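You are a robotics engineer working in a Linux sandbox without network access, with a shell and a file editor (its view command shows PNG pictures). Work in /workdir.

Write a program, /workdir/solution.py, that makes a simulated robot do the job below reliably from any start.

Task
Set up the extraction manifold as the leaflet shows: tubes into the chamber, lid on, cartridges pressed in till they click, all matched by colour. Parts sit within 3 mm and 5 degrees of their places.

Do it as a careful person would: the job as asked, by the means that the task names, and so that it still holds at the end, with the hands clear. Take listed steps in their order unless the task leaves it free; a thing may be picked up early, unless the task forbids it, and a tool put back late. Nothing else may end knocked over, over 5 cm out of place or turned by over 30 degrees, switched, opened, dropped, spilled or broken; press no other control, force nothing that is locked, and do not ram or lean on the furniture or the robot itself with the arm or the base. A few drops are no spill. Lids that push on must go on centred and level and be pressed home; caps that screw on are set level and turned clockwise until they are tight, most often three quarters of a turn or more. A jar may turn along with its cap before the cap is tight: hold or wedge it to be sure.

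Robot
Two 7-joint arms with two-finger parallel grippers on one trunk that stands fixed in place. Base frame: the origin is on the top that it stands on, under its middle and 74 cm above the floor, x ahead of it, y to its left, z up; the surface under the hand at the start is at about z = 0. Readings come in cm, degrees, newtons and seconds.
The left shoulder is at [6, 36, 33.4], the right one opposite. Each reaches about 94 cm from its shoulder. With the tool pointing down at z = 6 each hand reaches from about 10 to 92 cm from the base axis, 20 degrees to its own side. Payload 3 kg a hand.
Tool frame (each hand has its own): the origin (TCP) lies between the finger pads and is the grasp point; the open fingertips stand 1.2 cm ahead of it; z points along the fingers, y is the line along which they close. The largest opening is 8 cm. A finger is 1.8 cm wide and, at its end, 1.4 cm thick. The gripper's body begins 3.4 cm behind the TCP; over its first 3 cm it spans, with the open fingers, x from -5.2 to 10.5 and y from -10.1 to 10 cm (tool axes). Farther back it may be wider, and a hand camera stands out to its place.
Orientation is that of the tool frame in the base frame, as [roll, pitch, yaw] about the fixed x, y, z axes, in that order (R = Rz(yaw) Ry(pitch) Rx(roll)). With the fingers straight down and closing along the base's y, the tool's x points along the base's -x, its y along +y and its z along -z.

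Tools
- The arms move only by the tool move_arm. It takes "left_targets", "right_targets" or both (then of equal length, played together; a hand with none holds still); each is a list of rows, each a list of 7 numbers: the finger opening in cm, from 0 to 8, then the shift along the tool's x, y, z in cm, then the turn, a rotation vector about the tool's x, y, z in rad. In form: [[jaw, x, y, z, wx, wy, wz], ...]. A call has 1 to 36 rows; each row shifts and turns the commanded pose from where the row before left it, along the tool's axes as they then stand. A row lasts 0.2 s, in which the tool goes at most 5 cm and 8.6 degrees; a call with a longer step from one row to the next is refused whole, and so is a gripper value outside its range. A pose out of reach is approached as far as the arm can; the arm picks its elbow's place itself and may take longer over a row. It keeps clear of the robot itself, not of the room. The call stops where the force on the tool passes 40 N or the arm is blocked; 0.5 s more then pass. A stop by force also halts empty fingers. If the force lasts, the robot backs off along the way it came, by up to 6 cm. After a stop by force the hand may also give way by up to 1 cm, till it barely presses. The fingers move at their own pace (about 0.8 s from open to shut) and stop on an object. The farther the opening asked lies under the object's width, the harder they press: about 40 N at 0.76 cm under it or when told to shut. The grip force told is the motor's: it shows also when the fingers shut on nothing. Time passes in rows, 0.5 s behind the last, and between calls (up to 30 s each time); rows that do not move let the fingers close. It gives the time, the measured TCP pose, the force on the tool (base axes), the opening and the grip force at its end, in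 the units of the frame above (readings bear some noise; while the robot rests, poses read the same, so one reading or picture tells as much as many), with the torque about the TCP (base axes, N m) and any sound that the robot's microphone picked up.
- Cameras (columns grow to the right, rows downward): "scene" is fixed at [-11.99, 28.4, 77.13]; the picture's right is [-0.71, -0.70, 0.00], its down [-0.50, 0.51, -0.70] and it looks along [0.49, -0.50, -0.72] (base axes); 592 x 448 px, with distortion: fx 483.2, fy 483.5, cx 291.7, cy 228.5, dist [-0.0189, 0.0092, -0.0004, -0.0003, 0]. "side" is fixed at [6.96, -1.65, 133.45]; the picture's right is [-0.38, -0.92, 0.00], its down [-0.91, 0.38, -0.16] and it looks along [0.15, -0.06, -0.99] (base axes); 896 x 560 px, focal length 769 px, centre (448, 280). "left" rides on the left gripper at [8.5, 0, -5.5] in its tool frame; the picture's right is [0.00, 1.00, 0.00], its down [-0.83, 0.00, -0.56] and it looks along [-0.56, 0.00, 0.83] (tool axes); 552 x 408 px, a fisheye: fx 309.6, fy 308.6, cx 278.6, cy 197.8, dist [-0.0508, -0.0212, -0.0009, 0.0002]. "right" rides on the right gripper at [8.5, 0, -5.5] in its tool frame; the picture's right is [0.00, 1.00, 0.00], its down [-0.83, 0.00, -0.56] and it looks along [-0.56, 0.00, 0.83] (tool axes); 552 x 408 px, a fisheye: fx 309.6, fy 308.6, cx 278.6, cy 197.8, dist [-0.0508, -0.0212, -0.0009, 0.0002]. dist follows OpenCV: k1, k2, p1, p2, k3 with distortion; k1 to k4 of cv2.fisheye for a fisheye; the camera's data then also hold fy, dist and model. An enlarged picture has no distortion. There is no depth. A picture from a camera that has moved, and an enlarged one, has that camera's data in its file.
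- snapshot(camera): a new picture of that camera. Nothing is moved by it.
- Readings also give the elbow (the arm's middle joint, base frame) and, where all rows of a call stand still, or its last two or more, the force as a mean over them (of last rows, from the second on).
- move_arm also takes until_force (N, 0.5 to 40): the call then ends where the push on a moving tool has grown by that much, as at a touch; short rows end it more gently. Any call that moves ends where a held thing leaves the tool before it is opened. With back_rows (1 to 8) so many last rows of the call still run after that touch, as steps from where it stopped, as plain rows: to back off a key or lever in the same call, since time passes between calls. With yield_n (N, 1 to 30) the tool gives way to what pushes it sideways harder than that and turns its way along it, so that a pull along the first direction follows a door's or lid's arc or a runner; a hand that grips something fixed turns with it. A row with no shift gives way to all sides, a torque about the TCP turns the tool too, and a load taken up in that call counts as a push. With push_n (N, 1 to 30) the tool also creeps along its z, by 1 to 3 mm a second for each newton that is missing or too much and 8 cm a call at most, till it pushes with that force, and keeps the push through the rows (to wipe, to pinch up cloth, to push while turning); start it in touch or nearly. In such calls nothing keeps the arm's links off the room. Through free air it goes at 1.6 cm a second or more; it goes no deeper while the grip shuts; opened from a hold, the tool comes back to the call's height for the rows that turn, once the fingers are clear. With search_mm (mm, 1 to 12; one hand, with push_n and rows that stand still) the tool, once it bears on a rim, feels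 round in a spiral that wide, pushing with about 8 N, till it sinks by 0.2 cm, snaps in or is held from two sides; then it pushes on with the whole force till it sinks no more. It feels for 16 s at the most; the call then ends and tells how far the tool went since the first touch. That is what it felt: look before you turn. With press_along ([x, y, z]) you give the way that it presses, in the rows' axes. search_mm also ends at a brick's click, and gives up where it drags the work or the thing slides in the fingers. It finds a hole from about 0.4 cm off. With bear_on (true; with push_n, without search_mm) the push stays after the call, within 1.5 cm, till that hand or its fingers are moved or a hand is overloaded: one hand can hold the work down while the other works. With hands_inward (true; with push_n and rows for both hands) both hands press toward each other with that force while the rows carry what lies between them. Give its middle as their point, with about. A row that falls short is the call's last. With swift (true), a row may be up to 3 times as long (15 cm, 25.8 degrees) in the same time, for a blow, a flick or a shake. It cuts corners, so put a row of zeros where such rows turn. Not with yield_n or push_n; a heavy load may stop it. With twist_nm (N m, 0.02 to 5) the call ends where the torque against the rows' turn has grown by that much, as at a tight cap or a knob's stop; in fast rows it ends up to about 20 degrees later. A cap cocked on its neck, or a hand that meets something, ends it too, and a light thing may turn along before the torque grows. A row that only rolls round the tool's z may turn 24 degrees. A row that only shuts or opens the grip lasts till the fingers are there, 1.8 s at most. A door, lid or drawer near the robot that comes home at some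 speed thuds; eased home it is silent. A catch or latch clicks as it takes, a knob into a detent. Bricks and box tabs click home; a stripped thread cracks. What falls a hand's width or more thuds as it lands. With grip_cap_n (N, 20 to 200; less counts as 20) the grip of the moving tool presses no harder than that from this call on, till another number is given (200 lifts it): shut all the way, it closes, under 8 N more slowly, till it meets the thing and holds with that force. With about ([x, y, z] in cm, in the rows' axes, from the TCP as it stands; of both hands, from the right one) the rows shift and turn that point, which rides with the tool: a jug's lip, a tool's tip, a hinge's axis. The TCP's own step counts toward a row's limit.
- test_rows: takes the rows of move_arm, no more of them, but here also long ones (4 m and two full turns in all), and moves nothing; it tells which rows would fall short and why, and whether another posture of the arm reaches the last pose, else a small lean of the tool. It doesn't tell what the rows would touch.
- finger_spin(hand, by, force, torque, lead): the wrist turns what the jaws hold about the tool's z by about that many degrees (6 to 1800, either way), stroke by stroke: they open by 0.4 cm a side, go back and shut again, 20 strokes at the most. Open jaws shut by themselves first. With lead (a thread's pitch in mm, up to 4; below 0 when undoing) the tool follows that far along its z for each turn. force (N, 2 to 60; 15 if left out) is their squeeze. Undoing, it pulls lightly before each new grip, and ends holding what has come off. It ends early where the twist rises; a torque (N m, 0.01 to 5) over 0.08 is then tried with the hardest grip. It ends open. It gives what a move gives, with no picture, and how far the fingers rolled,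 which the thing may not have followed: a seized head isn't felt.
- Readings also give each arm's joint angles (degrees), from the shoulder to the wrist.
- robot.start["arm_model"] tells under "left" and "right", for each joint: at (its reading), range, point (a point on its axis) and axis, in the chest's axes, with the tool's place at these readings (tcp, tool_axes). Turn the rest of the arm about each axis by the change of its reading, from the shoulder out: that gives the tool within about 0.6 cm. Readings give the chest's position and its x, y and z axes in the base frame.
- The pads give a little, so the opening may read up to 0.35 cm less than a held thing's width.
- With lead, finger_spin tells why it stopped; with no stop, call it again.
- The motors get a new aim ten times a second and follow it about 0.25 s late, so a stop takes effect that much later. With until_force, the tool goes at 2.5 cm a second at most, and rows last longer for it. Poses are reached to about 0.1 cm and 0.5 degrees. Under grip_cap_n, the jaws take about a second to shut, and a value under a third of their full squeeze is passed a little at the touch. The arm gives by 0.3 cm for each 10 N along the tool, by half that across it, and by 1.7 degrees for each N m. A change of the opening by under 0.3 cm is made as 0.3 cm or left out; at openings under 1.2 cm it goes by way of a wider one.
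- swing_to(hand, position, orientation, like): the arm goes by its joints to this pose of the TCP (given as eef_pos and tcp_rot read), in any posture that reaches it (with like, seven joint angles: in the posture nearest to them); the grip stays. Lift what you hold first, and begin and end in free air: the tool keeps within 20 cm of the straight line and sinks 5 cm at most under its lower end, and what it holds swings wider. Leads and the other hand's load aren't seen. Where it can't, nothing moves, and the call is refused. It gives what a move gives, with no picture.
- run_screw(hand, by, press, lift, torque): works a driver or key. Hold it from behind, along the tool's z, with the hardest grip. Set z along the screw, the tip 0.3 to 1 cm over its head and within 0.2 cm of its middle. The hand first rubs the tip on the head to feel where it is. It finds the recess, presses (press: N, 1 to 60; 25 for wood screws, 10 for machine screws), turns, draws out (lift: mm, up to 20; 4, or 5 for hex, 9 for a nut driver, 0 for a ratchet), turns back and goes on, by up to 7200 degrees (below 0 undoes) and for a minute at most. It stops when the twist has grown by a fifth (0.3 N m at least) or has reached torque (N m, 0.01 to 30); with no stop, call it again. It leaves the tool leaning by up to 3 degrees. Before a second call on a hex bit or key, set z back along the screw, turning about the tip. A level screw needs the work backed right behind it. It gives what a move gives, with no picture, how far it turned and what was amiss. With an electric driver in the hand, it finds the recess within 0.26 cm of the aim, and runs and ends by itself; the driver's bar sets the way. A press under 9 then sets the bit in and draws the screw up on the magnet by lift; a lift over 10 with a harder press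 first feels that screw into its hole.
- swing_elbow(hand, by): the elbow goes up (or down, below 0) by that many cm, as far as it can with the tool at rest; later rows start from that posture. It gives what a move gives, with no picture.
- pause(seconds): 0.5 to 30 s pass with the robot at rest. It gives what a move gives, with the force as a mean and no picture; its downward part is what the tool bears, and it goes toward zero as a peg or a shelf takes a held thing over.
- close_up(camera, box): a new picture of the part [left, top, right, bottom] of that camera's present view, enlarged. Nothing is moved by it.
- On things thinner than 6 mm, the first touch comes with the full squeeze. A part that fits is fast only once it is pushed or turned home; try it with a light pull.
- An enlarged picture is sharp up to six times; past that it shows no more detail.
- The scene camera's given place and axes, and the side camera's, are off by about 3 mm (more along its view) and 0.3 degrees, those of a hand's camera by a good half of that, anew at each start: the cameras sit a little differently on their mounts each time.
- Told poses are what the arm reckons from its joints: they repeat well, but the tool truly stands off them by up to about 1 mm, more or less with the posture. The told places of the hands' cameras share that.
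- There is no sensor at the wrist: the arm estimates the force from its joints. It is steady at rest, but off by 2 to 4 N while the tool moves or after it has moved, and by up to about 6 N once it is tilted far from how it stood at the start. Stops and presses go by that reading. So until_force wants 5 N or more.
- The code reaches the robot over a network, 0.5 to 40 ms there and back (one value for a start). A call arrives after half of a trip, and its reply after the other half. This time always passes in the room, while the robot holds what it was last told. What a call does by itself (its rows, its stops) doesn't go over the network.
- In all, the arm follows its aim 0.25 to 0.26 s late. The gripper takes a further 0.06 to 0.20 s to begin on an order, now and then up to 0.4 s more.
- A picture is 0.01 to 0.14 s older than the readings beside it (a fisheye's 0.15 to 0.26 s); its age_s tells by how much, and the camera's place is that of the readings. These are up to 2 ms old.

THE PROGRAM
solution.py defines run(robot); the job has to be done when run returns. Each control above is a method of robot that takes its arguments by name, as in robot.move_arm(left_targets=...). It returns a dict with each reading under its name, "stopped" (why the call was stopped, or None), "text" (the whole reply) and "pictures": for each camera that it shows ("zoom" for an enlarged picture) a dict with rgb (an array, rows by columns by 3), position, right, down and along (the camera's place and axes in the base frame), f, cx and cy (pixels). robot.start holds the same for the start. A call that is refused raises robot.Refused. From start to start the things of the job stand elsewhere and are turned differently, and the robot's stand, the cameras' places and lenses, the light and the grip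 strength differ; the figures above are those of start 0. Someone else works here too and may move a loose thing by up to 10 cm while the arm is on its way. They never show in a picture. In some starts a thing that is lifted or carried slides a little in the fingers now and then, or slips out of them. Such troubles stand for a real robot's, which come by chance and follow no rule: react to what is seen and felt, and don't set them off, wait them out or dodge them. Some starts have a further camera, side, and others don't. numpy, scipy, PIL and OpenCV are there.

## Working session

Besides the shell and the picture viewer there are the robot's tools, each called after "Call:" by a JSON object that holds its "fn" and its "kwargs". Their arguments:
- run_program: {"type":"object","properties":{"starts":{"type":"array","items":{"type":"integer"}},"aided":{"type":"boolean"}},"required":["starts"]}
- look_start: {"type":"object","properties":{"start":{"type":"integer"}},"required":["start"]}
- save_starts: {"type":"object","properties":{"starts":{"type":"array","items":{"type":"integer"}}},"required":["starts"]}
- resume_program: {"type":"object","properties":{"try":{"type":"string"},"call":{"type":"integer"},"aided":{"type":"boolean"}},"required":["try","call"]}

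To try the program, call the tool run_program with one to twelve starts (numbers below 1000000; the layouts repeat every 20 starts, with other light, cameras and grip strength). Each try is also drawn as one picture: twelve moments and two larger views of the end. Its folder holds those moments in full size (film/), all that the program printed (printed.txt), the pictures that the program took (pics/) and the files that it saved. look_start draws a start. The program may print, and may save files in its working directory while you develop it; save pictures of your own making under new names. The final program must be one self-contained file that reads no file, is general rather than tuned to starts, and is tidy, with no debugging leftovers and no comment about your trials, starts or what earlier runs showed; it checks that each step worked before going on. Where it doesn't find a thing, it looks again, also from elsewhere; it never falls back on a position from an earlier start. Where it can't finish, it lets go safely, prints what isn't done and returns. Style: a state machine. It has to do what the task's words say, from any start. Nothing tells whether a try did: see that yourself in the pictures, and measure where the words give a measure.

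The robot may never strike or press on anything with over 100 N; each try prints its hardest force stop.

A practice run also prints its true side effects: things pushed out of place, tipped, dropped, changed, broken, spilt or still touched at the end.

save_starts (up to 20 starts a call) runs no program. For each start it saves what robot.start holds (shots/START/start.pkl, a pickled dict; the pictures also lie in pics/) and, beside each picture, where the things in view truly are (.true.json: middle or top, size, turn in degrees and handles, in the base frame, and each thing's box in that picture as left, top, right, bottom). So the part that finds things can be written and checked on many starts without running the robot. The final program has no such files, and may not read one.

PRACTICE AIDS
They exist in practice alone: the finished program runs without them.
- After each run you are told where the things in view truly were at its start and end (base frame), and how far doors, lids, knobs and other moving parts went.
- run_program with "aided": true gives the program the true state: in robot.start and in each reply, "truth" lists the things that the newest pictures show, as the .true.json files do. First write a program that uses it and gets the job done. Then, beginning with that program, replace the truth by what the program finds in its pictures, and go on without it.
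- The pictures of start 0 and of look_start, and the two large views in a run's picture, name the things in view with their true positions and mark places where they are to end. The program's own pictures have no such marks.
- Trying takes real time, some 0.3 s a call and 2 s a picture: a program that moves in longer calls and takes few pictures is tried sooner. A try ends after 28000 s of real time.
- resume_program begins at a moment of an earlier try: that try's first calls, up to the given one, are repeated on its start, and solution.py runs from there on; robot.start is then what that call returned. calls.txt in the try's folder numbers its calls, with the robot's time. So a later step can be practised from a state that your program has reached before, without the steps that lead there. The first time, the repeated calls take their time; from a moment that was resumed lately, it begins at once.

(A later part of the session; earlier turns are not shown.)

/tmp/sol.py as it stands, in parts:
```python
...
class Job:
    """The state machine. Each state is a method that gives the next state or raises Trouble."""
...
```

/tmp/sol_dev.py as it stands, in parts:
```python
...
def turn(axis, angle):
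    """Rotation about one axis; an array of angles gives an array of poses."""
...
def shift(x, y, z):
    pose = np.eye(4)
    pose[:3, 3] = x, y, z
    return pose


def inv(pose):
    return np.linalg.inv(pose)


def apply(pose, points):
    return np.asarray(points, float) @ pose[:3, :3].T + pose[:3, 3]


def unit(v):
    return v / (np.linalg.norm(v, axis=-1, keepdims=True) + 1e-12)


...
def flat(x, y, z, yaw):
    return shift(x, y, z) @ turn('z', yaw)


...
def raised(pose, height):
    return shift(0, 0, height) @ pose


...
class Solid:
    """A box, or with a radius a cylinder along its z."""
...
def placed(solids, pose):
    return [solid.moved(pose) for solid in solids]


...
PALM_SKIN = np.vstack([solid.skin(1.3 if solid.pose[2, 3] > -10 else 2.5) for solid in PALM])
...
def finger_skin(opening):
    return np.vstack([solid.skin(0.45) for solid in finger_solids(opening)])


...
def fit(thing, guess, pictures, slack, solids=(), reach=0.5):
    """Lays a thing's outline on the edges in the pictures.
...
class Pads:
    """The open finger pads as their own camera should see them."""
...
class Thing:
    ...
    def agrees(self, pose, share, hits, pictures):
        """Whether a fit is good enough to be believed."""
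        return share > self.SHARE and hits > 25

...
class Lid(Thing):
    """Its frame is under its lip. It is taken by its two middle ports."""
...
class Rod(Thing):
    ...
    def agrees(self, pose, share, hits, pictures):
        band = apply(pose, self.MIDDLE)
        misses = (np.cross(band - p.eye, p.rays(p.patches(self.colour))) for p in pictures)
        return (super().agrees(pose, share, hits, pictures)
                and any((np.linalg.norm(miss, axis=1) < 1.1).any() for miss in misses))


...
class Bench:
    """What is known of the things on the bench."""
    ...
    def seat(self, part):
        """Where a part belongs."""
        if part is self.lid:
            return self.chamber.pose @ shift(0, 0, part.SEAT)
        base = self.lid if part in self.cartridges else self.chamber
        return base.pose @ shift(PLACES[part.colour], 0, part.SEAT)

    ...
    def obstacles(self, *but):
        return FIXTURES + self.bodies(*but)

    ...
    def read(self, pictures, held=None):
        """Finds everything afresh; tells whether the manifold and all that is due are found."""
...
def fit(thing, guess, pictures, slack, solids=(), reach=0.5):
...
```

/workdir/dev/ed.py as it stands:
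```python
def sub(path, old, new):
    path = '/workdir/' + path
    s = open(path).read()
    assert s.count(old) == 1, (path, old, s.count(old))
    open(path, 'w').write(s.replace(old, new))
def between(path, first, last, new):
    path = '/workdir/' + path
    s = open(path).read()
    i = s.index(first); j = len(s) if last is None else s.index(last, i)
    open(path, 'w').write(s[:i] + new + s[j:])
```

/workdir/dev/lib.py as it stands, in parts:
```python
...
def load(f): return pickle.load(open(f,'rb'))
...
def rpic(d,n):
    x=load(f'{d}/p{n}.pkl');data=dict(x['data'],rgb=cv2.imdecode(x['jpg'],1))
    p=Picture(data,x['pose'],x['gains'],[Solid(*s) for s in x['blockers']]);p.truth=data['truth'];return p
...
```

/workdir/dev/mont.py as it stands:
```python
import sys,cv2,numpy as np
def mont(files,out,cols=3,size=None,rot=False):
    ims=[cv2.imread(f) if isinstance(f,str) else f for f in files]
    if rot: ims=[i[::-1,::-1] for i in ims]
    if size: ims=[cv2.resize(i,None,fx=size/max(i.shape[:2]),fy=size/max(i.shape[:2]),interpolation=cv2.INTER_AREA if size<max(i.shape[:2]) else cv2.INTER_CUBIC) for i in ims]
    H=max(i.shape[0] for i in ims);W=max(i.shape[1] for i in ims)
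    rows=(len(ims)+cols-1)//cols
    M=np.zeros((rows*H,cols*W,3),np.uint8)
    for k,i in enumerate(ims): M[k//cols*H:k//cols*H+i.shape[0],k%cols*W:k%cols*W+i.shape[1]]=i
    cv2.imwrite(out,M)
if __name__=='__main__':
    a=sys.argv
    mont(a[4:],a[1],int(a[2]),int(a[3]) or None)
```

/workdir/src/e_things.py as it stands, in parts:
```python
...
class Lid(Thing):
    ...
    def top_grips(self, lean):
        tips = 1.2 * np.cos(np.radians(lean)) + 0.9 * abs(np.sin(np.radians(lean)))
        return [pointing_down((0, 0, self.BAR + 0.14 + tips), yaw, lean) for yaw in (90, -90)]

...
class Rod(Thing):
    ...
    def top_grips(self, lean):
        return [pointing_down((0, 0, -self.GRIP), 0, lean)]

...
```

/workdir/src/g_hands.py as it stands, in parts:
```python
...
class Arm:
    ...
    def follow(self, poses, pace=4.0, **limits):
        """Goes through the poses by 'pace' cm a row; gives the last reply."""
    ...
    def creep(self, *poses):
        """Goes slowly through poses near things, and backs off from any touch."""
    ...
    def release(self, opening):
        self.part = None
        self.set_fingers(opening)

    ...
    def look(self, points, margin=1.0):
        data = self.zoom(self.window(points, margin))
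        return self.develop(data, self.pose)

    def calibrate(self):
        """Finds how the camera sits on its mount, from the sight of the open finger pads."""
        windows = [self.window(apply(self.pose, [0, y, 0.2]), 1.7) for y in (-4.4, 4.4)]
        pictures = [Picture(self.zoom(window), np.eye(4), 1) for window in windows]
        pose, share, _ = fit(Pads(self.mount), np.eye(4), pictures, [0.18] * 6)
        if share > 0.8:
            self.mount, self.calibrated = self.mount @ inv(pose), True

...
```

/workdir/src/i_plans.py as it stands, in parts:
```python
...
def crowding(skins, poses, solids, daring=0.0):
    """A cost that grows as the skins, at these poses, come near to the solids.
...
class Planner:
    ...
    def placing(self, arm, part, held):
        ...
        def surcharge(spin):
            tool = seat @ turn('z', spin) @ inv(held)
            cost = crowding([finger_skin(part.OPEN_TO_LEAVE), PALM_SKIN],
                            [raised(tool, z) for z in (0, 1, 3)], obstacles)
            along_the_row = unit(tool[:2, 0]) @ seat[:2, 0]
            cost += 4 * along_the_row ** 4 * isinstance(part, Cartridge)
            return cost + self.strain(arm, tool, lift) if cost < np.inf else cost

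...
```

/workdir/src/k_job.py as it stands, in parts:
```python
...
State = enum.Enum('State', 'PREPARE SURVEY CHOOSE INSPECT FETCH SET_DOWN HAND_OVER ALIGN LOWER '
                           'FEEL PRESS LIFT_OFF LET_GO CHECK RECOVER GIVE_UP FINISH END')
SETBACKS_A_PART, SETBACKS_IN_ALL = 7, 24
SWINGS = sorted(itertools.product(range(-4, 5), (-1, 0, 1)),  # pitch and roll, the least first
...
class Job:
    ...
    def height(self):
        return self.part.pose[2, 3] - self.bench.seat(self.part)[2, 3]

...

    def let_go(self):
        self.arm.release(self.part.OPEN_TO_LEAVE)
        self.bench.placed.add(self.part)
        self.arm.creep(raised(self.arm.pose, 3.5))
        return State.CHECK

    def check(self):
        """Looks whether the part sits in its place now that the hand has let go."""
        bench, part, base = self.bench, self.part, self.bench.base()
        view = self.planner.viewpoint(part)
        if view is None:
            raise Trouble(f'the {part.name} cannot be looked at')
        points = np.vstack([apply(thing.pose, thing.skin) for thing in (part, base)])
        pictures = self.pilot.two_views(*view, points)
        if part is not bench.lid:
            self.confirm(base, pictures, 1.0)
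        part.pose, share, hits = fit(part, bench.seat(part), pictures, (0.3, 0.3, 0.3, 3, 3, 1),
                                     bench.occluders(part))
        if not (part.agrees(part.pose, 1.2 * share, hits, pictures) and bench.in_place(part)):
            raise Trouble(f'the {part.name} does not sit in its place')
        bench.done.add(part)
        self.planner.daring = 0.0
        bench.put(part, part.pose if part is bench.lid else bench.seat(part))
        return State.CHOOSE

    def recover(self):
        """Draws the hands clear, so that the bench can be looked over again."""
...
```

```bash
cd /workdir && cat > solution.py <<'EOF'
import numpy as np, cv2
def run(robot):
    n=[0]
    def pic(tag):
        r=robot.pause(seconds=0.6)
        z=robot.close_up(camera='left',box=[190,150,370,380])
        cv2.imwrite(f'd{n[0]}.png',z['pictures']['zoom']['rgb'][:,:,::-1]);n[0]+=1
        print(tag,r['left_eef_pos'],r['left_ft_force'],r['left_grip_width'],[(t['name'][-6:],t['centre'],t['tilt']) for t in z.get('truth',[]) if t['centre'][2]>9][:2])
    pic('held')
    r=robot.move_arm(left_targets=[[1.8,0,0,0,0,0,0]])
    pic('loose')
    robot.move_arm(left_targets=[[1.8,0,0,0.3,0,0,0]])
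    pic('down')
    robot.move_arm(left_targets=[[2.8,0,0,0,0,0,0]])
    pic('open')
    robot.pause(seconds=5)
    pic('later')
    for i in range(2):
        robot.move_arm(left_targets=[[2.8,0,0,-0.9,0,0,0]],until_force=9)
        pic('up')
EOF
```

```text
(no output)
```

Call:
{"fn": "resume_program", "kwargs": {"try": "031_start122", "call": 291, "aided": true}}

```text
start 122: the program ran to its end; ended at 478 s after 20 calls; force stops 0; side effects: none; picture: runs/034_start122/film.png
truly, at the start (base frame, cm): manifold chamber middle [29.7, 0.4, 4.8], turned -153.0 degrees; collection tube middle [32.7, 33.0, 4.6], turned -100.0 degrees; collection tube middle [31.9, 28.7, 4.6], turned -100.0 degrees; collection tube middle [31.2, 24.3, 4.6], turned -100.0 degrees; collection tube middle [30.4, 20.0, 4.6], turned -100.0 degrees; manifold lid middle [24.2, -29.4, 2.6], turned 81.0 degrees; extraction cartridge middle [31.9, -14.9, 1.4], turned -175.0 degrees; extraction cartridge middle [32.0, -23.3, 4.7], turned -91.0 degrees; extraction cartridge middle [32.0, -27.7, 4.7], turned -91.0 degrees; extraction cartridge middle [32.8, -33.7, 1.6], turned 103.0 degrees; manifold leaflet middle [55.4, 7.7, 13.3], turned -89.0 degrees; collection tube holder middle [31.6, 26.5, 1.7], turned -100.0 degrees; label tape roll middle [59.0, 49.0, 1.0], turned -90.0 degrees
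truly, at the end (base frame, cm): manifold chamber middle [29.7, 0.4, 4.8], turned -153.0 degrees; manifold lid middle [31.3, 1.2, 10.8], turned -153.0 degrees; extraction cartridge middle [31.9, -14.8, 1.4], turned -177.0 degrees; extraction cartridge middle [29.5, 0.3, 15.4], turned -85.0 degrees; extraction cartridge middle [32.0, -27.7, 4.7], turned -91.0 degrees; extraction cartridge middle [32.8, -33.7, 1.6], turned 103.0 degrees; manifold leaflet middle [55.4, 7.7, 13.3], turned -89.0 degrees; collection tube holder middle [31.5, 26.5, 1.7], turned -100.0 degrees; cartridge holder middle [26.8, -25.5, 1.0], turned -91.0 degrees
held [29.4, 0.28, 18.2] [0.0, -1.7, -0.3] 1.41 [('ld lid', [31.2, 1.2, 10.8], 0), ('tridge', [29.5, 0.3, 15.4], 1)]
loose [29.39, 0.28, 18.17] [0.0, -2.0, -1.1] 1.81 [('ld lid', [31.3, 1.2, 10.8], 0), ('tridge', [29.5, 0.3, 15.4], 1)]
down [29.42, 0.27, 17.9] [-0.4, -1.4, 0.6] 1.81 [('ld lid', [31.3, 1.2, 10.8], 0), ('tridge', [29.5, 0.3, 15.4], 1)]
open [29.41, 0.27, 17.9] [-0.4, -1.4, 0.6] 2.81 [('ld lid', [31.3, 1.2, 10.8], 0), ('tridge', [29.5, 0.3, 15.4], 1)]
later [29.42, 0.27, 17.9] [-0.5, -1.6, 0.6] 2.81 [('ld lid', [31.3, 1.2, 10.8], 0), ('tridge', [29.5, 0.3, 15.4], 1)]
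up [29.38, 0.29, 18.81] [1.5, -0.9, -0.9] 2.81 [('ld lid', [31.3, 1.2, 10.8], 0), ('tridge', [29.5, 0.3, 15.4], 1)]
up [29.38, 0.31, 19.67] [0.9, -1.1, -2.2] 2.81 [('ld lid', [31.3, 1.2, 10.8], 0), ('tridge', [29.5, 0.3, 15.4], 1)]
```

```bash
cd /workdir && cat > /tmp/e.py <<'EOF'
exec(open('/workdir/dev/ed.py').read())
P='src/g_hands.py'
sub(P, '''        pose, share, _ = fit(Pads(self.mount), np.eye(4), pictures, [0.18] * 6)
''', '''        pads, errors = Pads(self.mount), itertools.product((-0.7, -0.35, 0, 0.35, 0.7), repeat=3)
        pose = max((fit(pads, shift(*error), pictures, [0.18] * 6) for error in errors),
                   key=lambda found: found[1])[0]
        pose, share, _ = fit(pads, shift(*pose[:3, 3]), pictures, [0.18] * 6)
''')
P='src/k_job.py'
sub(P, '''                           'FEEL PRESS LIFT_OFF LET_GO CHECK RECOVER GIVE_UP FINISH END')
''', '''                           'FEEL PRESS LIFT_OFF LET_GO WITHDRAW CHECK RECOVER GIVE_UP FINISH END')
''')
between(P, '    def let_go(self):', '    def check(self):', '''    def let_go(self):
        """Opens the fingers; round a cartridge they first sink, so as not to drag its flange."""
        arm, part = self.arm, self.part
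        self.bench.placed.add(part)
        if isinstance(part, Cartridge):
            arm.release(part.WIDTH + 0.2)
            arm.follow([raised(arm.pose, -0.3)])
        arm.release(part.OPEN_TO_LEAVE)
        return State.WITHDRAW

    def withdraw(self):
        """Lifts the open fingers away; if a flange comes along, they go back and step aside."""
        arm, part, low = self.arm, self.part, self.arm.pose
        if isinstance(part, Cartridge) and self.attempt % 4:
            rest = raised(self.bench.seat(part), max(0.0, self.height()))
            arm.creep(raised(low, rest[2, 3] - low[2, 3] - 0.15))
            pictures = [arm.look(apply(rest, part.skin))]
            pose, share, hits = fit(part, raised(rest, 0.25), pictures, (0.3, 0.3, 0.4, 3, 3, 1))
            if part.agrees(pose, share, hits, pictures) and pose[2, 3] - rest[2, 3] > 0.25:
                aside = np.clip((inv(arm.pose) @ pose)[1, 3], -0.5, 0.5)
                arm.follow([low, low @ shift(0, aside, 0)], 0.3)
                return State.WITHDRAW
        arm.creep(raised(low, 3.7))
        return State.CHECK

''')
P='src/i_plans.py'
sub(P, "[raised(tool, z) for z in (0, 1, 3)], obstacles)", "[raised(tool, z) for z in (-0.2, 1, 3)], obstacles)")
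EOF
python3 /tmp/e.py; awk 'length>100' src/*.py; cat build.sh; cat dev/skew.py | head -30; grep -n "SPINS\|OPEN_TO_LEAVE" src/*.py
```

```text
#!/bin/bash
cd /workdir
if [ "$1" = final ]; then cat src/*.py > /tmp/sol.py; else cat src/*.py dev/hooks.py > /tmp/sol.py; fi
(cd /tmp && python3 -c "import sol") && cp /tmp/sol.py solution.py && echo built $(wc -l < solution.py)

# ---- DEV: only skewed picks of the lying cartridges
_sk = skewed_grips; _N = collections.Counter()
lying_grips = lambda rod: []
def skewed_grips(rod, obstacles):
    want = (6.6, 4.8, 3.6)[_N[rod.name] % 3]
    for c, g, o, w in _sk(rod, obstacles):
        lean = tilt_between(rod.pose @ g, turn('x', 180))
        yield 5 * abs(o - want) + 0.1 * abs(lean - (0, 30, 45, 15)[sum(_N.values()) % 4]), g, o, w
Bench.due = lambda self: [c for c in self.cartridges if (c.pose is None or c.pose[2, 2] < 0.7) and _N[c.name] < 3]
_f = Job.fetch
def _hf(self):
    _N[self.part.name] += 1
    return _f(self)
Job.fetch = _hf
src/e_things.py:127:    WIDTH, OPEN_TO_TAKE, OPEN_TO_LEAVE, SPINS = 5.4, 6.6, 6.4, (0,)
src/e_things.py:160:    WIDTH, OPEN_TO_TAKE, SPINS = 1.6, 3.2, range(0, 360, 15)
src/e_things.py:190:    GRIP, OPEN_TO_LEAVE = 0.4, 2.2
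src/e_things.py:212:    GRIP, OPEN_TO_LEAVE = 1.4, 2.8
src/i_plans.py:135:            cost = crowding([finger_skin(part.OPEN_TO_LEAVE), PALM_SKIN],
src/i_plans.py:144:        return cheapest([(detour(spin), spin) for spin in part.SPINS], surcharge)
src/i_plans.py:154:                         for more, opening in ((0, part.OPEN_TO_TAKE), (5, part.OPEN_TO_LEAVE))
src/i_plans.py:155:                         for spin in part.SPINS]
src/k_job.py:311:        arm.release(part.OPEN_TO_LEAVE)
```

```bash
cd /workdir && cat > /tmp/e.py <<'EOF'
exec(open('/workdir/dev/ed.py').read())
P='src/k_job.py'
sub(P, '''        if isinstance(part, Cartridge):
            arm.release(part.WIDTH + 0.2)
            arm.follow([raised(arm.pose, -0.3)])
''', '''        if part.SINK:
            arm.release(part.WIDTH + 0.2)
            arm.follow([raised(arm.pose, -part.SINK)])
''')
P='src/i_plans.py'
sub(P, "for z in (-0.2, 1, 3)], obstacles)", "for z in (-part.SINK, 1, 3)], obstacles)")
P='src/e_things.py'
sub(P, "    WIDTH, OPEN_TO_TAKE, OPEN_TO_LEAVE, SPINS = 5.4, 6.6, 6.4, (0,)\n", "    WIDTH, OPEN_TO_TAKE, OPEN_TO_LEAVE, SINK, SPINS = 5.4, 6.6, 6.4, 0.0, (0,)\n")
sub(P, "    GRIP, OPEN_TO_LEAVE = 0.4, 2.2\n", "    GRIP, OPEN_TO_LEAVE, SINK = 0.4, 2.2, 0.0\n")
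sub(P, "    GRIP, OPEN_TO_LEAVE = 1.4, 2.8\n", "    GRIP, OPEN_TO_LEAVE, SINK = 1.4, 2.8, 0.3\n")
EOF
python3 /tmp/e.py; awk 'length>100' src/*.py; export OMP_NUM_THREADS=1 OPENBLAS_NUM_THREADS=1; cat > /tmp/t.py <<'EOF'
exec(open('/workdir/dev/lib.py').read())
b=Bench(); b.chamber.pose=flat(30,0,0,0)
for p in b.tubes+[b.lid]: p.pose=b.seat(p)
c=b.cartridges[1]
for nb in ([0],[0,2]):
  for q in b.cartridges: q.pose=None
  for i in nb: b.cartridges[i].pose=b.seat(b.cartridges[i])
  for lean in (0,20):
    for z in (0,-0.3):
      held=inv(c.top_grips(lean)[0]); out=[]
      for spin in range(0,181,15):
        tool=b.seat(c)@turn('z',spin)@inv(held)
        out.append(crowding([finger_skin(2.8),PALM_SKIN],[raised(tool,h) for h in(z,1,3)],b.obstacles(c))+4*(unit(tool[:2,0])@b.seat(c)[:2,0])**4)
      print(nb,lean,z,np.round(out,1))
EOF
python3 /tmp/t.py
```

```text
[0] 0 0 [4.  3.5 2.2 1.1 inf inf inf inf inf 1.1 2.2 3.5 4. ]
[0] 0 -0.3 [4.  3.5 2.2 1.1 inf inf inf inf inf 1.1 2.2 3.5 4. ]
[0] 20 0 [4.  3.5 2.2 1.2 3.1 inf inf inf inf 2.9 2.3 3.5 4.1]
[0] 20 -0.3 [4.  3.5 2.2 1.2 3.1 inf inf inf inf 5.1 2.7 3.9 4.5]
[0, 2] 0 0 [4.  3.5 2.2 1.2 inf inf inf inf inf 1.2 2.2 3.5 4. ]
[0, 2] 0 -0.3 [4.  3.5 2.2 1.2 inf inf inf inf inf 1.2 2.2 3.5 4. ]
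[0, 2] 20 0 [4.1 3.5 2.3 3.  inf inf inf inf inf 3.  2.3 3.5 4.1]
[0, 2] 20 -0.3 [4.5 3.9 2.7 5.3 inf inf inf inf inf 5.3 2.7 3.9 4.5]
```

```bash
cd /workdir && ./build.sh && cat > dev/flange.py <<'EOF'

# ---- DEV: put a pad under the flange after letting go
_lg = Job.let_go; _K = itertools.cycle((0.55, -0.55, 0, 0.45))
def _hlg(self):
    r = _lg(self)
    if isinstance(self.part, Cartridge): self.arm.follow([self.arm.pose @ shift(0, next(_K), 0)], 0.3)
    return r
Job.let_go = _hlg
EOF
cat dev/flange.py >> solution.py && (cd /tmp && cp /workdir/solution.py sol.py && python3 -c "import sol; print('ok')")
```

```text
built 2018
ok
```

Call:
{"fn": "run_program", "kwargs": {"starts": [121,122], "aided": true}}

```text
start 121: the program ran to its end; ended at 1079 s after 660 calls; force stops 0; side effects: none; picture: runs/035_start121/film.png
truly, at the start (base frame, cm): manifold chamber middle [28.7, 9.1, 4.8], turned 60.0 degrees; collection tube middle [35.4, 41.7, 4.6], turned -94.0 degrees; collection tube middle [35.1, 37.3, 4.6], turned -94.0 degrees; collection tube middle [34.8, 32.9, 4.6], turned -94.0 degrees; collection tube middle [34.5, 28.5, 4.6], turned -94.0 degrees; manifold lid middle [27.9, -18.9, 2.6], turned -87.0 degrees; extraction cartridge middle [34.4, -11.9, 4.7], turned -87.0 degrees; extraction cartridge middle [34.6, -16.3, 4.7], turned -87.0 degrees; extraction cartridge middle [34.8, -20.7, 4.7], turned -87.0 degrees; extraction cartridge middle [35.1, -25.1, 4.7], turned -87.0 degrees; manifold leaflet middle [57.8, 12.1, 13.3], turned -101.0 degrees; collection tube holder middle [34.9, 35.1, 1.7], turned -94.0 degrees; label tape roll middle [64.0, 59.0, 1.0], turned -90.0 degrees
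truly, at the end (base frame, cm): manifold chamber middle [28.7, 9.1, 4.8], turned 60.0 degrees; collection tube middle [28.8, 9.3, 4.8], turned -154.0 degrees; collection tube middle [24.8, 2.3, 4.8], turned -96.0 degrees; collection tube middle [30.8, 12.7, 4.8], turned -78.0 degrees; collection tube middle [26.8, 5.9, 4.8], turned 176.0 degrees; manifold lid middle [27.7, 7.2, 11.1], turned 60.0 degrees; extraction cartridge middle [30.8, 12.6, 15.5], turned -62.0 degrees; extraction cartridge middle [28.8, 9.1, 15.6], turned -142.0 degrees; extraction cartridge middle [26.8, 5.7, 15.8], turned -68.0 degrees; extraction cartridge middle [24.7, 2.2, 15.9], turned 114.0 degrees
lift_off: the red cartridge does not go in
inspect: the red cartridge is not where it was
check: the red cartridge does not sit in its place
The manifold is set up.

start 122: the program ran to its end; ended at 787 s after 499 calls; force stops 0; side effects: none; picture: runs/035_start122/film.png
truly, at the start (base frame, cm): manifold chamber middle [29.7, 0.4, 4.8], turned -153.0 degrees; collection tube middle [32.7, 33.0, 4.6], turned -100.0 degrees; collection tube middle [31.9, 28.7, 4.6], turned -100.0 degrees; collection tube middle [31.2, 24.3, 4.6], turned -100.0 degrees; collection tube middle [30.4, 20.0, 4.6], turned -100.0 degrees; manifold lid middle [24.2, -29.4, 2.6], turned 81.0 degrees; extraction cartridge middle [31.9, -14.9, 1.4], turned -175.0 degrees; extraction cartridge middle [32.0, -23.3, 4.7], turned -91.0 degrees; extraction cartridge middle [32.0, -27.7, 4.7], turned -91.0 degrees; extraction cartridge middle [32.8, -33.7, 1.6], turned 103.0 degrees; manifold leaflet middle [55.4, 7.7, 13.3], turned -89.0 degrees; collection tube holder middle [31.6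, 26.5, 1.7], turned -100.0 degrees; label tape roll middle [59.0, 49.0, 1.0], turned -90.0 degrees
truly, at the end (base frame, cm): manifold chamber middle [29.7, 0.4, 4.8], turned -153.0 degrees; collection tube middle [29.5, 0.4, 4.8], turned -163.0 degrees; collection tube middle [36.6, 4.0, 4.8], turned -74.0 degrees; collection tube middle [25.9, -1.5, 4.8], turned -105.0 degrees; collection tube middle [33.0, 2.2, 4.8], turned -61.0 degrees; manifold lid middle [31.5, 1.3, 11.1], turned -153.0 degrees; extraction cartridge middle [26.0, -1.5, 15.5], turned 89.0 degrees; extraction cartridge middle [29.6, 0.3, 15.6], turned -85.0 degrees; extraction cartridge middle [33.1, 2.1, 15.7], turned -110.0 degrees; extraction cartridge middle [36.7, 4.0, 15.9], turned 84.0 degrees
check: the red cartridge does not sit in its place
The manifold is set up.
```

```bash
cd /workdir && for s in 121 122; do echo "--- $s"; awk '/== LET_GO .* cartridge/{p=1} /== CHOOSE/{p=0} p' runs/035_start$s/log.txt | grep -v POSTURE | cut -c1-170 | grep -v "^     \|height" | head -110; done
```

```text
--- 121
== LET_GO blue cartridge #240 real 476
   #241 t398 l  n1  [30.9  12.87 17.57] F [1.0, -1.7, -1.1] w 1.8   
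   #242 t398 l  n1  [30.9  12.85 17.28] F [1.0, -1.4, 0.6] w 1.8   
   #243 t399 l  n1  [30.9  12.85 17.28] F [1.1, -1.5, 0.6] w 2.79   
   #244 t400 l  n2  [31.23 13.28 17.28] F [-0.6, -2.2, 0.2] w 2.79   
== WITHDRAW blue cartridge #244 real 480
   #245 t402 l  n4 {'until_force': 9} [31.23 13.26 18.84] F [-0.4, -1.9, -3.2] w 2.79   
  fit306 blue cartridge p[247] share 0.75 hits 71 moved 0.34/0.8 [31.02 12.72 19.60|z 0.006 -0.012 1.00|yaw 59.8] ERR [ 0.09 -0.04 -0.05] tilt 0.8/2
   #248 t405 l  n8  [30.9  12.91 17.37] F [-0.9, -1.0, -0.1] w 2.79 q[24,-15,20,159,6,46,-7]  
== WITHDRAW blue cartridge #248 real 485
   #249 t406 l  n4 {'until_force': 9} [30.9  12.94 18.84] F [-1.1, -2.3, -0.6] w 2.79   
  fit307 blue cartridge p[251] share 0.77 hits 73 moved 0.35/1.3 [31.03 12.73 19.01|z 0.017 0.013 1.00|yaw 59.8] ERR [ 0.06 -0.02 -0.04] tilt 1.3/2
   #252 t409 l  n5 {'until_force': 9} [30.89 12.9  21.1 ] F [-1.8, -1.0, 0.0] w 2.79   
== CHECK blue cartridge #252 real 488
   #253 t410 l  n1  [30.87 12.89 22.39] F [-0.5, -1.9, -0.8] w 2.79   
   #254 t411 l  n3  [33.45 17.2  24.25] F [-1.3, -3.0, -0.6] w 7.95   
   #257 t413 l  n3  [28.27  8.47 24.2 ] F [0.4, -1.1, -0.1] w 7.95   
  fit308 lid p[256, 259] share 0.86 hits 192 moved 0.12/0.1 [27.78 7.55 8.99|z -0.001 0.001 1.00|yaw 59.7] ERR [ 0.08 -0.04 -0.01] tilt 0.1/0
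  fit309 blue cartridge p[256, 259] share 0.80 hits 153 moved 0.19/1.2 [30.99 12.75 19.05|z 0.018 0.009 1.00|yaw 59.7] ERR [0.02 0.02 0.  ] tilt 1.2/2
== LET_GO yellow cartridge #298 real 602
   #299 t482 l  n1  [26.67  5.91 17.54] F [-0.7, -1.5, -0.2] w 1.83   
   #300 t483 l  n1  [26.69  5.93 17.21] F [-0.2, -2.7, -1.0] w 1.83   
   #301 t484 l  n1  [26.69  5.93 17.21] F [-0.2, -2.7, -1.1] w 2.85   
   #302 t485 l  n2  [27.12  6.29 17.21] F [-0.8, -2.3, 0.6] w 2.85   
== WITHDRAW yellow cartridge #302 real 604
   #303 t486 l  n4 {'until_force': 9} [27.02  6.31 18.91] F [0.8, -1.8, -2.6] w 2.85   
  fit325 yellow cartridge p[305] share 0.79 hits 74 moved 0.31/3.1 [26.77 5.84 19.61|z 0.053 0.014 1.00|yaw 59.6] ERR [-0.12  0.09 -0.04] tilt 3.1/3
   #306 t490 l  n8  [26.83  5.95 17.22] F [1.4, -2.0, 1.5] w 2.85 q[35,-11,21,156,8,44,-176]  
== WITHDRAW yellow cartridge #306 real 610
   #307 t491 l  n4 {'until_force': 9} [26.82  5.93 18.94] F [0.1, -2.1, -2.1] w 2.85   
  fit326 yellow cartridge p[309] share 0.78 hits 74 moved 0.14/2.4 [26.79 5.80 19.36|z 0.042 -0.008 1.00|yaw 59.5] ERR [-0.07  0.13 -0.08] tilt 2.5/2
   #310 t494 l  n7  [26.75  5.85 17.24] F [-0.9, -2.3, 1.4] w 2.85   
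== WITHDRAW yellow cartridge #310 real 613
   #311 t495 l  n4 {'until_force': 9} [26.76  5.87 18.85] F [-0.4, -1.6, 1.9] w 2.85   
  fit327 yellow cartridge p[313] share 0.79 hits 75 moved 0.13/2.4 [26.79 5.81 19.36|z 0.042 -0.006 1.00|yaw 59.5] ERR [-0.06  0.13 -0.09] tilt 2.4/2
   #314 t498 l  n7  [26.68  5.87 17.34] F [-1.4, -1.9, 1.2] w 2.85   
== WITHDRAW yellow cartridge #314 real 617
   #315 t501 l  n8 {'until_force': 9} [26.72  5.8  21.09] F [0.4, -0.2, -0.7] w 2.85   
== CHECK yellow cartridge #315 real 618
   #316 t501 l  n1  [26.7   5.85 22.34] F [0.3, -2.1, -0.4] w 2.85   
   #317 t502 l  n3  [24.2   1.6  24.25] F [-0.6, -1.0, -0.5] w 7.98   
   #320 t505 l  n3  [29.3  10.26 24.23] F [-2.0, -2.9, 0.2] w 7.98   
  fit328 lid p[319, 322] share 0.67 hits 137 moved 0.29/1.1 [27.58 7.45 9.14|z 0.002 0.002 1.00|yaw 58.5] ERR [-0.02  0.05 -0.16] tilt 0.1/2
  fit329 lid p[319, 322] share 0.73 hits 150 moved 0.11/0.2 [27.60 7.41 9.23|z 0.004 0.005 1.00|yaw 58.5] ERR [ 0.01  0.02 -0.07] tilt 0.3/2
  fit330 yellow cartridge p[319, 322] share 0.83 hits 158 moved 0.24/1.6 [26.81 5.80 19.37|z 0.032 0.007 1.00|yaw 58.5] ERR [-0.01  0.07 -0.08] tilt 1.9/2
== LET_GO green cartridge #501 real 1030
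   #502 t795 l  n1  [28.84  9.19 17.49] F [0.2, -2.5, 0.5] w 1.83   
   #503 t796 l  n1  [28.85  9.18 17.2 ] F [-1.3, -1.8, 0.0] w 1.83   
   #504 t797 l  n1  [28.85  9.18 17.2 ] F [-1.3, -1.7, 0.0] w 2.85   
   #505 t798 l  n1  [28.85  9.18 17.2 ] F [-1.2, -1.7, 0.0] w 2.85   
== WITHDRAW green cartridge #505 real 1033
   #506 t799 l  n4 {'until_force': 9} [28.8   9.22 18.84] F [-1.7, -1.3, -2.3] w 2.85   
  fit380 green cartridge p[508] share 0.73 hits 69 moved 0.27/0.7 [28.83 9.18 18.99|z 0.020 0.001 1.00|yaw 59.6] ERR [-0.04 -0.03 -0.06] tilt 1.1/0
   #509 t802 l  n5 {'until_force': 9} [28.91  9.19 20.93] F [0.4, -1.0, -1.9] w 2.85   
== CHECK green cartridge #509 real 1037
   #510 t802 l  n1  [28.85  9.22 22.24] F [-0.8, -1.1, -2.5] w 2.85   
   #511 t804 l  n6  [26.39  4.87 24.2 ] F [0.2, -0.2, -0.3] w 8.01   
   #514 t806 l  n3  [31.4  13.61 24.37] F [-0.1, -1.3, -0.5] w 8.01   
  fit381 lid p[513, 516] share 0.89 hits 143 moved 0.10/0.2 [27.85 7.51 8.96|z 0.001 0.000 1.00|yaw 59.5] ERR [ 0.05  0.02 -0.04] tilt 0.0/0
  fit382 green cartridge p[513, 516] share 0.84 hits 161 moved 0.05/0.8 [28.88 9.19 19.01|z 0.008 -0.012 1.00|yaw 59.5] ERR [ 0.05  0.03 -0.04] tilt 0.8/0
== LET_GO red cartridge #602 real 1273
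   #603 t994 l  n1  [24.64  2.39 17.22] F [-0.1, -0.7, -0.5] w 1.83   
   #604 t995 l  n1  [24.64  2.38 16.9 ] F [0.3, -1.5, 0.4] w 1.83   
   #605 t996 l  n1  [24.64  2.38 16.89] F [0.3, -1.5, 0.3] w 2.85   
   #606 t997 l  n2  [24.53  2.78 16.91] F [-1.5, -1.7, -1.3] w 2.85   
== WITHDRAW red cartridge #606 real 1276
   #607 t999 l  n5 {'until_force': 9} [24.53  2.73 18.92] F [-0.2, -0.2, -4.2] w 2.85   
  fit412 red cartridge p[609] share 0.75 hits 71 moved 0.29/1.7 [24.82 2.36 19.61|z -0.007 0.029 1.00|yaw 59.4] ERR [ 0.15  0.05 -0.04] tilt 1.7/2
   #610 t1002 l  n9  [24.71  2.43 16.95] F [-1.5, 0.7, -1.0] w 2.85 q[18,-14,46,158,21,33,60]  
== WITHDRAW red cartridge #610 real 1283
   #611 t1004 l  n4 {'until_force': 9} [24.67  2.42 18.94] F [-1.2, 0.0, -0.9] w 2.85   
  fit413 red cartridge p[613] share 0.80 hits 76 moved 0.19/1.7 [24.82 2.36 19.50|z -0.010 0.029 1.00|yaw 59.4] ERR [ 0.16  0.05 -0.05] tilt 1.7/2
   #614 t1007 l  n8  [24.8   2.26 16.94] F [-2.2, -0.9, -2.3] w 2.85 q[18,-14,46,158,20,33,61]  
== WITHDRAW red cartridge #614 real 1286
   #615 t1008 l  n4 {'until_force': 9} [24.75  2.24 18.99] F [0.2, -2.2, -1.7] w 2.85   
  fit414 red cartridge p[617] share 0.79 hits 75 moved 0.20/1.7 [24.82 2.34 19.52|z -0.011 0.028 1.00|yaw 59.4] ERR [ 0.15  0.04 -0.03] tilt 1.7/2
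   #618 t1011 l  n8  [24.7   2.32 16.9 ] F [-1.9, 0.0, -1.1] w 2.85 q[18,-14,46,158,20,33,61]  
== WITHDRAW red cartridge #618 real 1289
   #619 t1014 l  n8 {'until_force': 9} [24.73  2.25 20.54] F [-0.1, -0.7, -1.0] w 2.85   
== CHECK red cartridge #619 real 1291
   #620 t1014 l  n2  [24.72  2.31 22.35] F [-1.9, 0.8, -1.1] w 2.85   
   #621 t1016 l  n7  [27.4   6.66 24.24] F [1.2, -0.4, -0.4] w 7.95   
   #624 t1019 l  n3  [22.19 -2.01 24.23] F [0.5, 2.2, -0.4] w 7.95   
  fit415 lid p[623, 626] share 0.65 hits 83 moved 0.26/1.2 [27.84 7.27 9.02|z 0.001 0.002 1.00|yaw 60.6] ERR [ 0.14  0.07 -0.28] tilt 0.1/2
  fit416 lid p[623, 626] share 0.64 hits 84 moved 0.04/0.1 [27.82 7.25 9.05|z 0.002 0.004 1.00|yaw 60.6] ERR [ 0.12  0.06 -0.25] tilt 0.2/2
  fit417 red cartridge p[623, 626] share 0.85 hits 162 moved 0.49/1.9 [24.77 2.35 19.52|z 0.005 0.037 1.00|yaw 60.5] ERR [ 0.05  0.02 -0.03] tilt 2.1/2
!! TROUBLE check the red cartridge does not sit in its place
== RECOVER red cartridge #626 real 1296
   #627 t1021 l  n4  [22.21 -2.   27.73] F [-1.4, -0.2, -2.3] w 7.95   
   #628 t1026 l  n24  [40.96 52.23 64.09] F [0.4, -0.1, -1.9] w 7.95 q[-7,-31,-11,104,-7,96,7]  
== SURVEY red cartridge #628 real 1299
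   #629 t1031 r  n18  [ 33.95 -45.98  38.03] F [0.7, -0.9, 0.9] w 7.95 q[1,-51,-16,153,-13,77,-97]  
   #632 t1034 r  n10  [ 33.98 -26.    37.91] F [0.5, -1.4, -0.6] w 7.95 q[14,-49,5,153,4,76,-74]  
   #635 t1037 r  n6  [34.04 -5.9  38.03] F [0.0, -0.4, 0.7] w 7.95   
   #638 t1040 r  n6  [33.98 14.03 37.97] F [2.4, -1.5, 0.3] w 7.95   
   #641 t1047 r  n27  [ 40.72 -52.4   63.98] F [0.0, 0.6, 1.0] w 7.95 q[-18,-30,-5,105,-3,95,3]  
   #642 t1052 l  n19  [34.01 46.01 37.97] F [0.5, -0.6, -0.2] w 7.95 q[17,-56,-28,152,-23,81,-86]  
   #645 t1055 l  n10  [34.02 25.92 37.92] F [0.0, -1.4, -0.4] w 7.95 q[30,-49,-8,153,-6,76,-64]  
   #648 t1058 l  n8  [33.89  5.93 37.99] F [-0.7, -0.6, -0.7] w 7.95 q[39,-26,8,138,3,68,-46]  
   #651 t1061 l  n6  [ 33.99 -14.03  38.04] F [-1.5, -2.4, 0.5] w 7.95   
  read [631, 634, 637, 640, 644, 647, 650, 653] 4s
--- 122
== LET_GO green cartridge #244 real 507
   #245 t374 l  n1  [29.37  0.28 18.21] F [-0.3, -2.4, -0.8] w 1.81   
   #246 t375 l  n1  [29.39  0.36 17.91] F [0.1, -2.7, -0.5] w 1.81   
   #247 t376 l  n1  [29.4   0.36 17.9 ] F [0.0, -2.6, -0.4] w 2.81   
   #248 t377 l  n2  [28.9   0.05 17.9 ] F [0.6, -2.8, -0.9] w 2.81   
== WITHDRAW green cartridge #248 real 512
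   #249 t378 l  n2 {'until_force': 9} [28.88  0.05 18.88] F [1.0, -0.6, -3.7] w 2.81   
  fit312 green cartridge p[251] share 0.76 hits 72 moved 0.37/2.4 [29.45 0.30 19.63|z 0.041 -0.001 1.00|yaw -152.8] ERR [-0.1   0.1  -0.02] tilt 2.4/2
   #252 t380 l  n6  [29.36  0.3  17.92] F [-0.3, -1.7, -1.6] w 2.81   
== WITHDRAW green cartridge #252 real 518
   #253 t381 l  n2 {'until_force': 9} [29.36  0.3  18.87] F [0.3, -2.1, -2.3] w 2.81   
  fit313 green cartridge p[255] share 0.72 hits 68 moved 0.33/1.5 [29.43 0.27 18.95|z 0.007 -0.025 1.00|yaw -152.9] ERR [-0.1   0.06 -0.1 ] tilt 1.5/0
   #256 t384 l  n6 {'until_force': 9} [29.29  0.31 21.64] F [1.5, -1.6, -1.5] w 2.81   
== CHECK green cartridge #256 real 521
   #257 t385 l  n1  [29.29  0.34 22.24] F [1.3, -0.6, -1.6] w 2.81   
   #258 t386 l  n2  [24.94 -1.94 24.3 ] F [0.1, 0.6, -0.7] w 7.99   
   #261 t389 l  n3  [33.9   2.62 24.24] F [-0.8, -1.4, -0.6] w 7.99   
  fit314 lid p[260, 263] share 0.93 hits 215 moved 0.10/0.4 [31.21 1.28 8.95|z -0.001 -0.001 1.00|yaw -152.5] ERR [-0.1   0.08 -0.05] tilt 0.1/0
  fit315 green cartridge p[260, 263] share 0.80 hits 146 moved 0.05/0.6 [29.43 0.30 18.97|z 0.002 -0.012 1.00|yaw -152.5] ERR [-0.08  0.04 -0.08] tilt 0.7/0
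== LET_GO yellow cartridge #302 real 621
   #303 t461 l  n1  [32.78  2.25 17.44] F [0.4, 0.1, -1.3] w 1.78   
   #304 t462 l  n1  [32.77  2.23 17.13] F [0.1, -0.7, -0.8] w 1.78   
   #305 t463 l  n1  [32.77  2.22 17.13] F [0.1, -0.7, -0.9] w 2.77   
   #306 t464 l  n2  [32.65  1.69 17.12] F [0.2, -1.2, -0.4] w 2.77   
== WITHDRAW yellow cartridge #306 real 624
   #307 t465 l  n4 {'until_force': 9} [32.69  1.73 18.92] F [0.0, -1.5, -3.6] w 2.77   
  fit329 yellow cartridge p[309] share 0.79 hits 72 moved 0.28/3.8 [33.04 2.13 19.59|z -0.060 -0.029 1.00|yaw -153.0] ERR [ 0.06 -0.07 -0.05] tilt 3.8/3
   #310 t469 l  n9  [32.7   2.08 17.16] F [-1.4, -1.8, -1.9] w 2.77 q[37,-3,15,150,2,34,32]  
== WITHDRAW yellow cartridge #310 real 631
   #311 t470 l  n4 {'until_force': 9} [32.72  2.09 18.95] F [0.0, -1.0, -0.2] w 2.77   
  fit330 yellow cartridge p[313] share 0.81 hits 77 moved 0.11/2.8 [32.92 2.07 19.32|z -0.046 -0.020 1.00|yaw -153.0] ERR [ 0.09 -0.06 -0.02] tilt 2.9/2
   #314 t472 l  n4 {'until_force': 9} [32.69  2.12 20.86] F [2.2, -1.8, -2.3] w 2.77   
== CHECK yellow cartridge #314 real 635
   #315 t473 l  n1  [32.69  2.14 22.18] F [0.7, -1.6, -1.2] w 2.77   
   #316 t475 l  n9  [37.41  4.41 24.3 ] F [1.3, -0.5, 0.7] w 7.99 q[38,-10,7,144,2,46,-19]  
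   #319 t478 l  n3  [28.43 -0.08 24.27] F [0.5, -1.1, -2.4] w 7.99   
  fit331 lid p[318, 321] share 0.71 hits 139 moved 0.19/0.2 [31.35 1.27 9.09|z -0.002 -0.000 1.00|yaw -153.1] ERR [-0.05 -0.03 -0.21] tilt 0.1/2
  fit332 yellow cartridge p[318, 321] share 0.78 hits 149 moved 0.36/2.2 [32.85 2.11 19.39|z -0.037 -0.015 1.00|yaw -153.1] ERR [-0.01 -0.03  0.04] tilt 2.3/2
== LET_GO blue cartridge #376 real 795
   #377 t593 r  n1  [26.04 -1.62 17.66] F [-0.6, -1.6, 0.8] w 1.81   
   #378 t594 r  n1  [26.02 -1.62 17.33] F [-0.2, -2.0, 1.2] w 1.81   
   #379 t594 r  n1  [26.01 -1.62 17.33] F [-0.3, -2.0, 1.1] w 2.81   
   #380 t595 r  n1  [26.01 -1.62 17.33] F [-0.2, -1.9, 1.1] w 2.81   
== WITHDRAW blue cartridge #380 real 797
   #381 t596 r  n4 {'until_force': 9} [26.03 -1.61 19.03] F [-0.8, -1.3, -0.9] w 2.81   
  fit358 blue cartridge p[383] share 0.72 hits 69 moved 0.52/1.1 [26.06 -1.32 18.97|z 0.014 0.010 1.00|yaw -152.4] ERR [ 0.01  0.15 -0.08] tilt 1.0/2
   #384 t599 r  n5 {'until_force': 9} [26.03 -1.66 21.1 ] F [-0.9, -0.5, -1.4] w 2.81   
== CHECK blue cartridge #384 real 800
   #385 t600 r  n1  [25.91 -1.65 22.24] F [-1.0, -0.2, -2.1] w 2.81   
   #386 t602 r  n7  [21.57 -3.81 24.24] F [1.0, 0.7, 0.7] w 7.99   
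   #389 t604 r  n3  [30.39  0.76 24.21] F [-1.7, -2.1, 0.3] w 7.99   
  fit359 lid p[388, 391] share 0.87 hits 151 moved 0.12/0.4 [31.26 1.16 8.92|z -0.000 -0.001 1.00|yaw -152.9] ERR [-0.04 -0.04 -0.08] tilt 0.1/0
  fit360 blue cartridge p[388, 391] share 0.80 hits 153 moved 0.26/1.6 [26.06 -1.38 18.99|z 0.022 0.015 1.00|yaw -152.9] ERR [-0.02  0.07 -0.06] tilt 1.5/2
== LET_GO red cartridge #440 real 924
   #441 t705 r  n1  [36.62  3.83 17.67] F [-1.8, 0.3, 0.5] w 1.81   
   #442 t706 r  n1  [36.62  3.83 17.33] F [-1.5, 0.9, 1.7] w 1.81   
   #443 t707 r  n1  [36.62  3.83 17.33] F [-1.7, 0.8, 1.7] w 2.81   
   #444 t708 r  n2  [36.16  3.97 17.35] F [-0.1, -0.9, 1.2] w 2.81   
== WITHDRAW red cartridge #444 real 927
   #445 t709 r  n4 {'until_force': 9} [36.2   4.02 18.81] F [-2.6, -0.9, -3.0] w 2.81   
  fit379 red cartridge p[447] share 0.71 hits 67 moved 0.21/2.2 [36.63 4.01 19.46|z -0.023 -0.031 1.00|yaw -152.8] ERR [ 0.01  0.12 -0.08] tilt 2.2/1
   #448 t712 r  n7  [36.59  3.8  17.42] F [-2.7, -0.6, 0.6] w 2.81   
== WITHDRAW red cartridge #448 real 932
   #449 t713 r  n3 {'until_force': 9} [36.58  3.78 18.83] F [-0.8, -0.4, -0.6] w 2.81   
  fit380 red cartridge p[451] share 0.76 hits 72 moved 0.23/2.2 [36.65 4.00 19.48|z -0.023 -0.031 1.00|yaw -152.8] ERR [ 0.04  0.11 -0.07] tilt 2.2/1
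   #452 t716 r  n6  [36.58  3.83 17.39] F [0.2, -1.3, 1.1] w 2.81   
== WITHDRAW red cartridge #452 real 936
   #453 t717 r  n3 {'until_force': 9} [36.56  3.81 18.88] F [0.2, -0.4, -0.7] w 2.81   
  fit381 red cartridge p[455] share 0.76 hits 72 moved 0.22/2.2 [36.66 4.02 19.46|z -0.024 -0.030 1.00|yaw -152.8] ERR [ 0.05  0.13 -0.08] tilt 2.2/1
   #456 t720 r  n6  [36.58  3.8  17.39] F [0.5, -1.7, 1.2] w 2.81   
== WITHDRAW red cartridge #456 real 939
   #457 t722 r  n8 {'until_force': 9} [36.64  3.88 21.11] F [-0.8, -0.1, -2.6] w 2.81   
== CHECK red cartridge #457 real 940
   #458 t723 r  n1  [36.63  3.84 22.24] F [-0.3, 0.0, -1.7] w 2.81   
   #459 t725 r  n8  [32.15  1.63 24.17] F [0.3, -0.3, -0.2] w 7.99 q[54,-8,1,142,0,46,-62]  
   #462 t727 r  n3  [41.2   6.21 24.27] F [-3.0, -1.6, -0.7] w 7.99   
  fit382 lid p[461, 464] share 0.64 hits 80 moved 0.23/0.9 [31.42 1.37 9.07|z -0.001 -0.001 1.00|yaw -151.9] ERR [-0.09  0.07 -0.23] tilt 0.1/2
  fit383 red cartridge p[461, 464] share 0.80 hits 154 moved 0.46/1.5 [36.63 3.94 19.51|z -0.016 -0.023 1.00|yaw -151.9] ERR [-0.01  0.02 -0.04] tilt 1.6/1
!! TROUBLE check the red cartridge does not sit in its place
== RECOVER red cartridge #464 real 946
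   #465 t730 r  n4  [41.11  6.24 27.82] F [-0.6, 0.2, -1.8] w 7.99   
   #466 t736 r  n26  [ 40.81 -52.29  63.99] F [1.3, -0.5, -0.5] w 7.99 q[10,-34,-21,104,-14,97,14]  
   #467 t738 r swing_to n0 {'hand': 'right', 'position': [40.94888653300104, -52.29693343432848, 63.93152563452614], 'orientation': [-179.99999999999997, 9.99999999999997
== SURVEY red cartridge #467 real 951
   #468 t741 r  n15  [ 23.88 -46.09  38.05] F [-0.8, -0.7, 1.3] w 7.99 q[-3,-74,-17,162,-16,92,-73]  
   #471 t744 r  n6  [ 23.98 -26.02  37.91] F [1.5, -2.8, -0.2] w 7.99   
   #474 t747 r  n8  [24.01 -5.94 38.11] F [-0.5, -0.7, 0.3] w 7.99 q[15,-47,35,145,26,78,-30]  
   #477 t750 r  n9  [24.01 14.02 38.06] F [-0.7, -2.1, -1.5] w 7.99 q[1,-11,65,116,11,69,-3]  
   #480 t756 r  n22  [ 40.68 -52.48  63.89] F [-0.2, 1.3, -0.9] w 7.99 q[-37,-31,7,106,5,95,-4]  
   #481 t760 l  n15  [23.94 46.05 38.02] F [0.9, -0.8, 0.0] w 7.99 q[-2,-74,-17,161,-17,92,-73]  
   #484 t763 l  n6  [23.95 25.91 38.03] F [0.5, -1.2, -0.8] w 7.99   
   #487 t766 l  n8  [24.05  5.98 37.87] F [0.8, -0.6, -2.0] w 7.99 q[15,-47,35,145,25,78,-30]  
   #490 t769 l  n9  [ 24.02 -14.03  38.15] F [-0.6, -1.5, -2.1] w 7.99 q[1,-11,65,116,11,69,-3]  
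  read [470, 473, 476, 479, 483, 486, 489, 492] 5s
```

```bash
cd /workdir && export OMP_NUM_THREADS=1 OPENBLAS_NUM_THREADS=1; cat > dev/perch.py <<'EOF'
exec(open('/workdir/dev/lib.py').read())
lid=Lid('lid'); C=np.array([[x,y,0] for x in(-9,9) for y in(-4,4)]); H=[]
for d in sorted(sum([glob.glob(f'/workdir/runs/{a}*') for a in sys.argv[1:]],[])):
    F=load(d+'/fits.pkl'); seen=set()
    for f in F:
        if f['name']=='lid' and f['state']=='check' and tuple(f['pics']) not in seen:
            seen.add(tuple(f['pics'])); ps=[rpic(d,n) for n in f['pics']]
            pose,share,hits=fit(lid,f['result'][0],ps,(0.3,0.3,0.3,3,3,1),[Solid(*s) for s in f['solids']])
            h=apply(pose,C)[:,2]-9; H.append((h.max(),pose[2,3]-9,share))
            if h.max()>0.13 or share<0.75: print(d[-12:],f['pics'],h.round(2),'share %.2f/%.2f'%(share,f['result'][1]))
H=np.array(H); print(len(H)); print(np.percentile(H,[0,5,50,95,99],axis=0))
EOF
python3 dev/perch.py 028 030 031 035
```

```text
031_start122 [297, 300] [ 0.35  0.26 -0.31 -0.41] share 0.11/0.10
035_start121 [319, 322] [ 0.51  0.56 -0.05 -0.  ] share 0.86/0.67
035_start121 [623, 626] [ 0.57  0.43  0.02 -0.12] share 0.75/0.65
035_start121 [656, 659] [ 0.63  0.51 -0.01 -0.13] share 0.84/0.84
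035_start122 [318, 321] [ 0.55  0.6  -0.06 -0.01] share 0.93/0.71
035_start122 [461, 464] [ 0.55  0.45 -0.01 -0.11] share 0.87/0.64
035_start122 [495, 498] [ 0.5   0.6  -0.11 -0.  ] share 0.92/0.92
164
[[-0.116 -0.166  0.115]
 [-0.06  -0.108  0.861]
 [-0.004 -0.056  0.92 ]
 [ 0.112  0.027  0.949]
 [ 0.601  0.25   0.959]]
```

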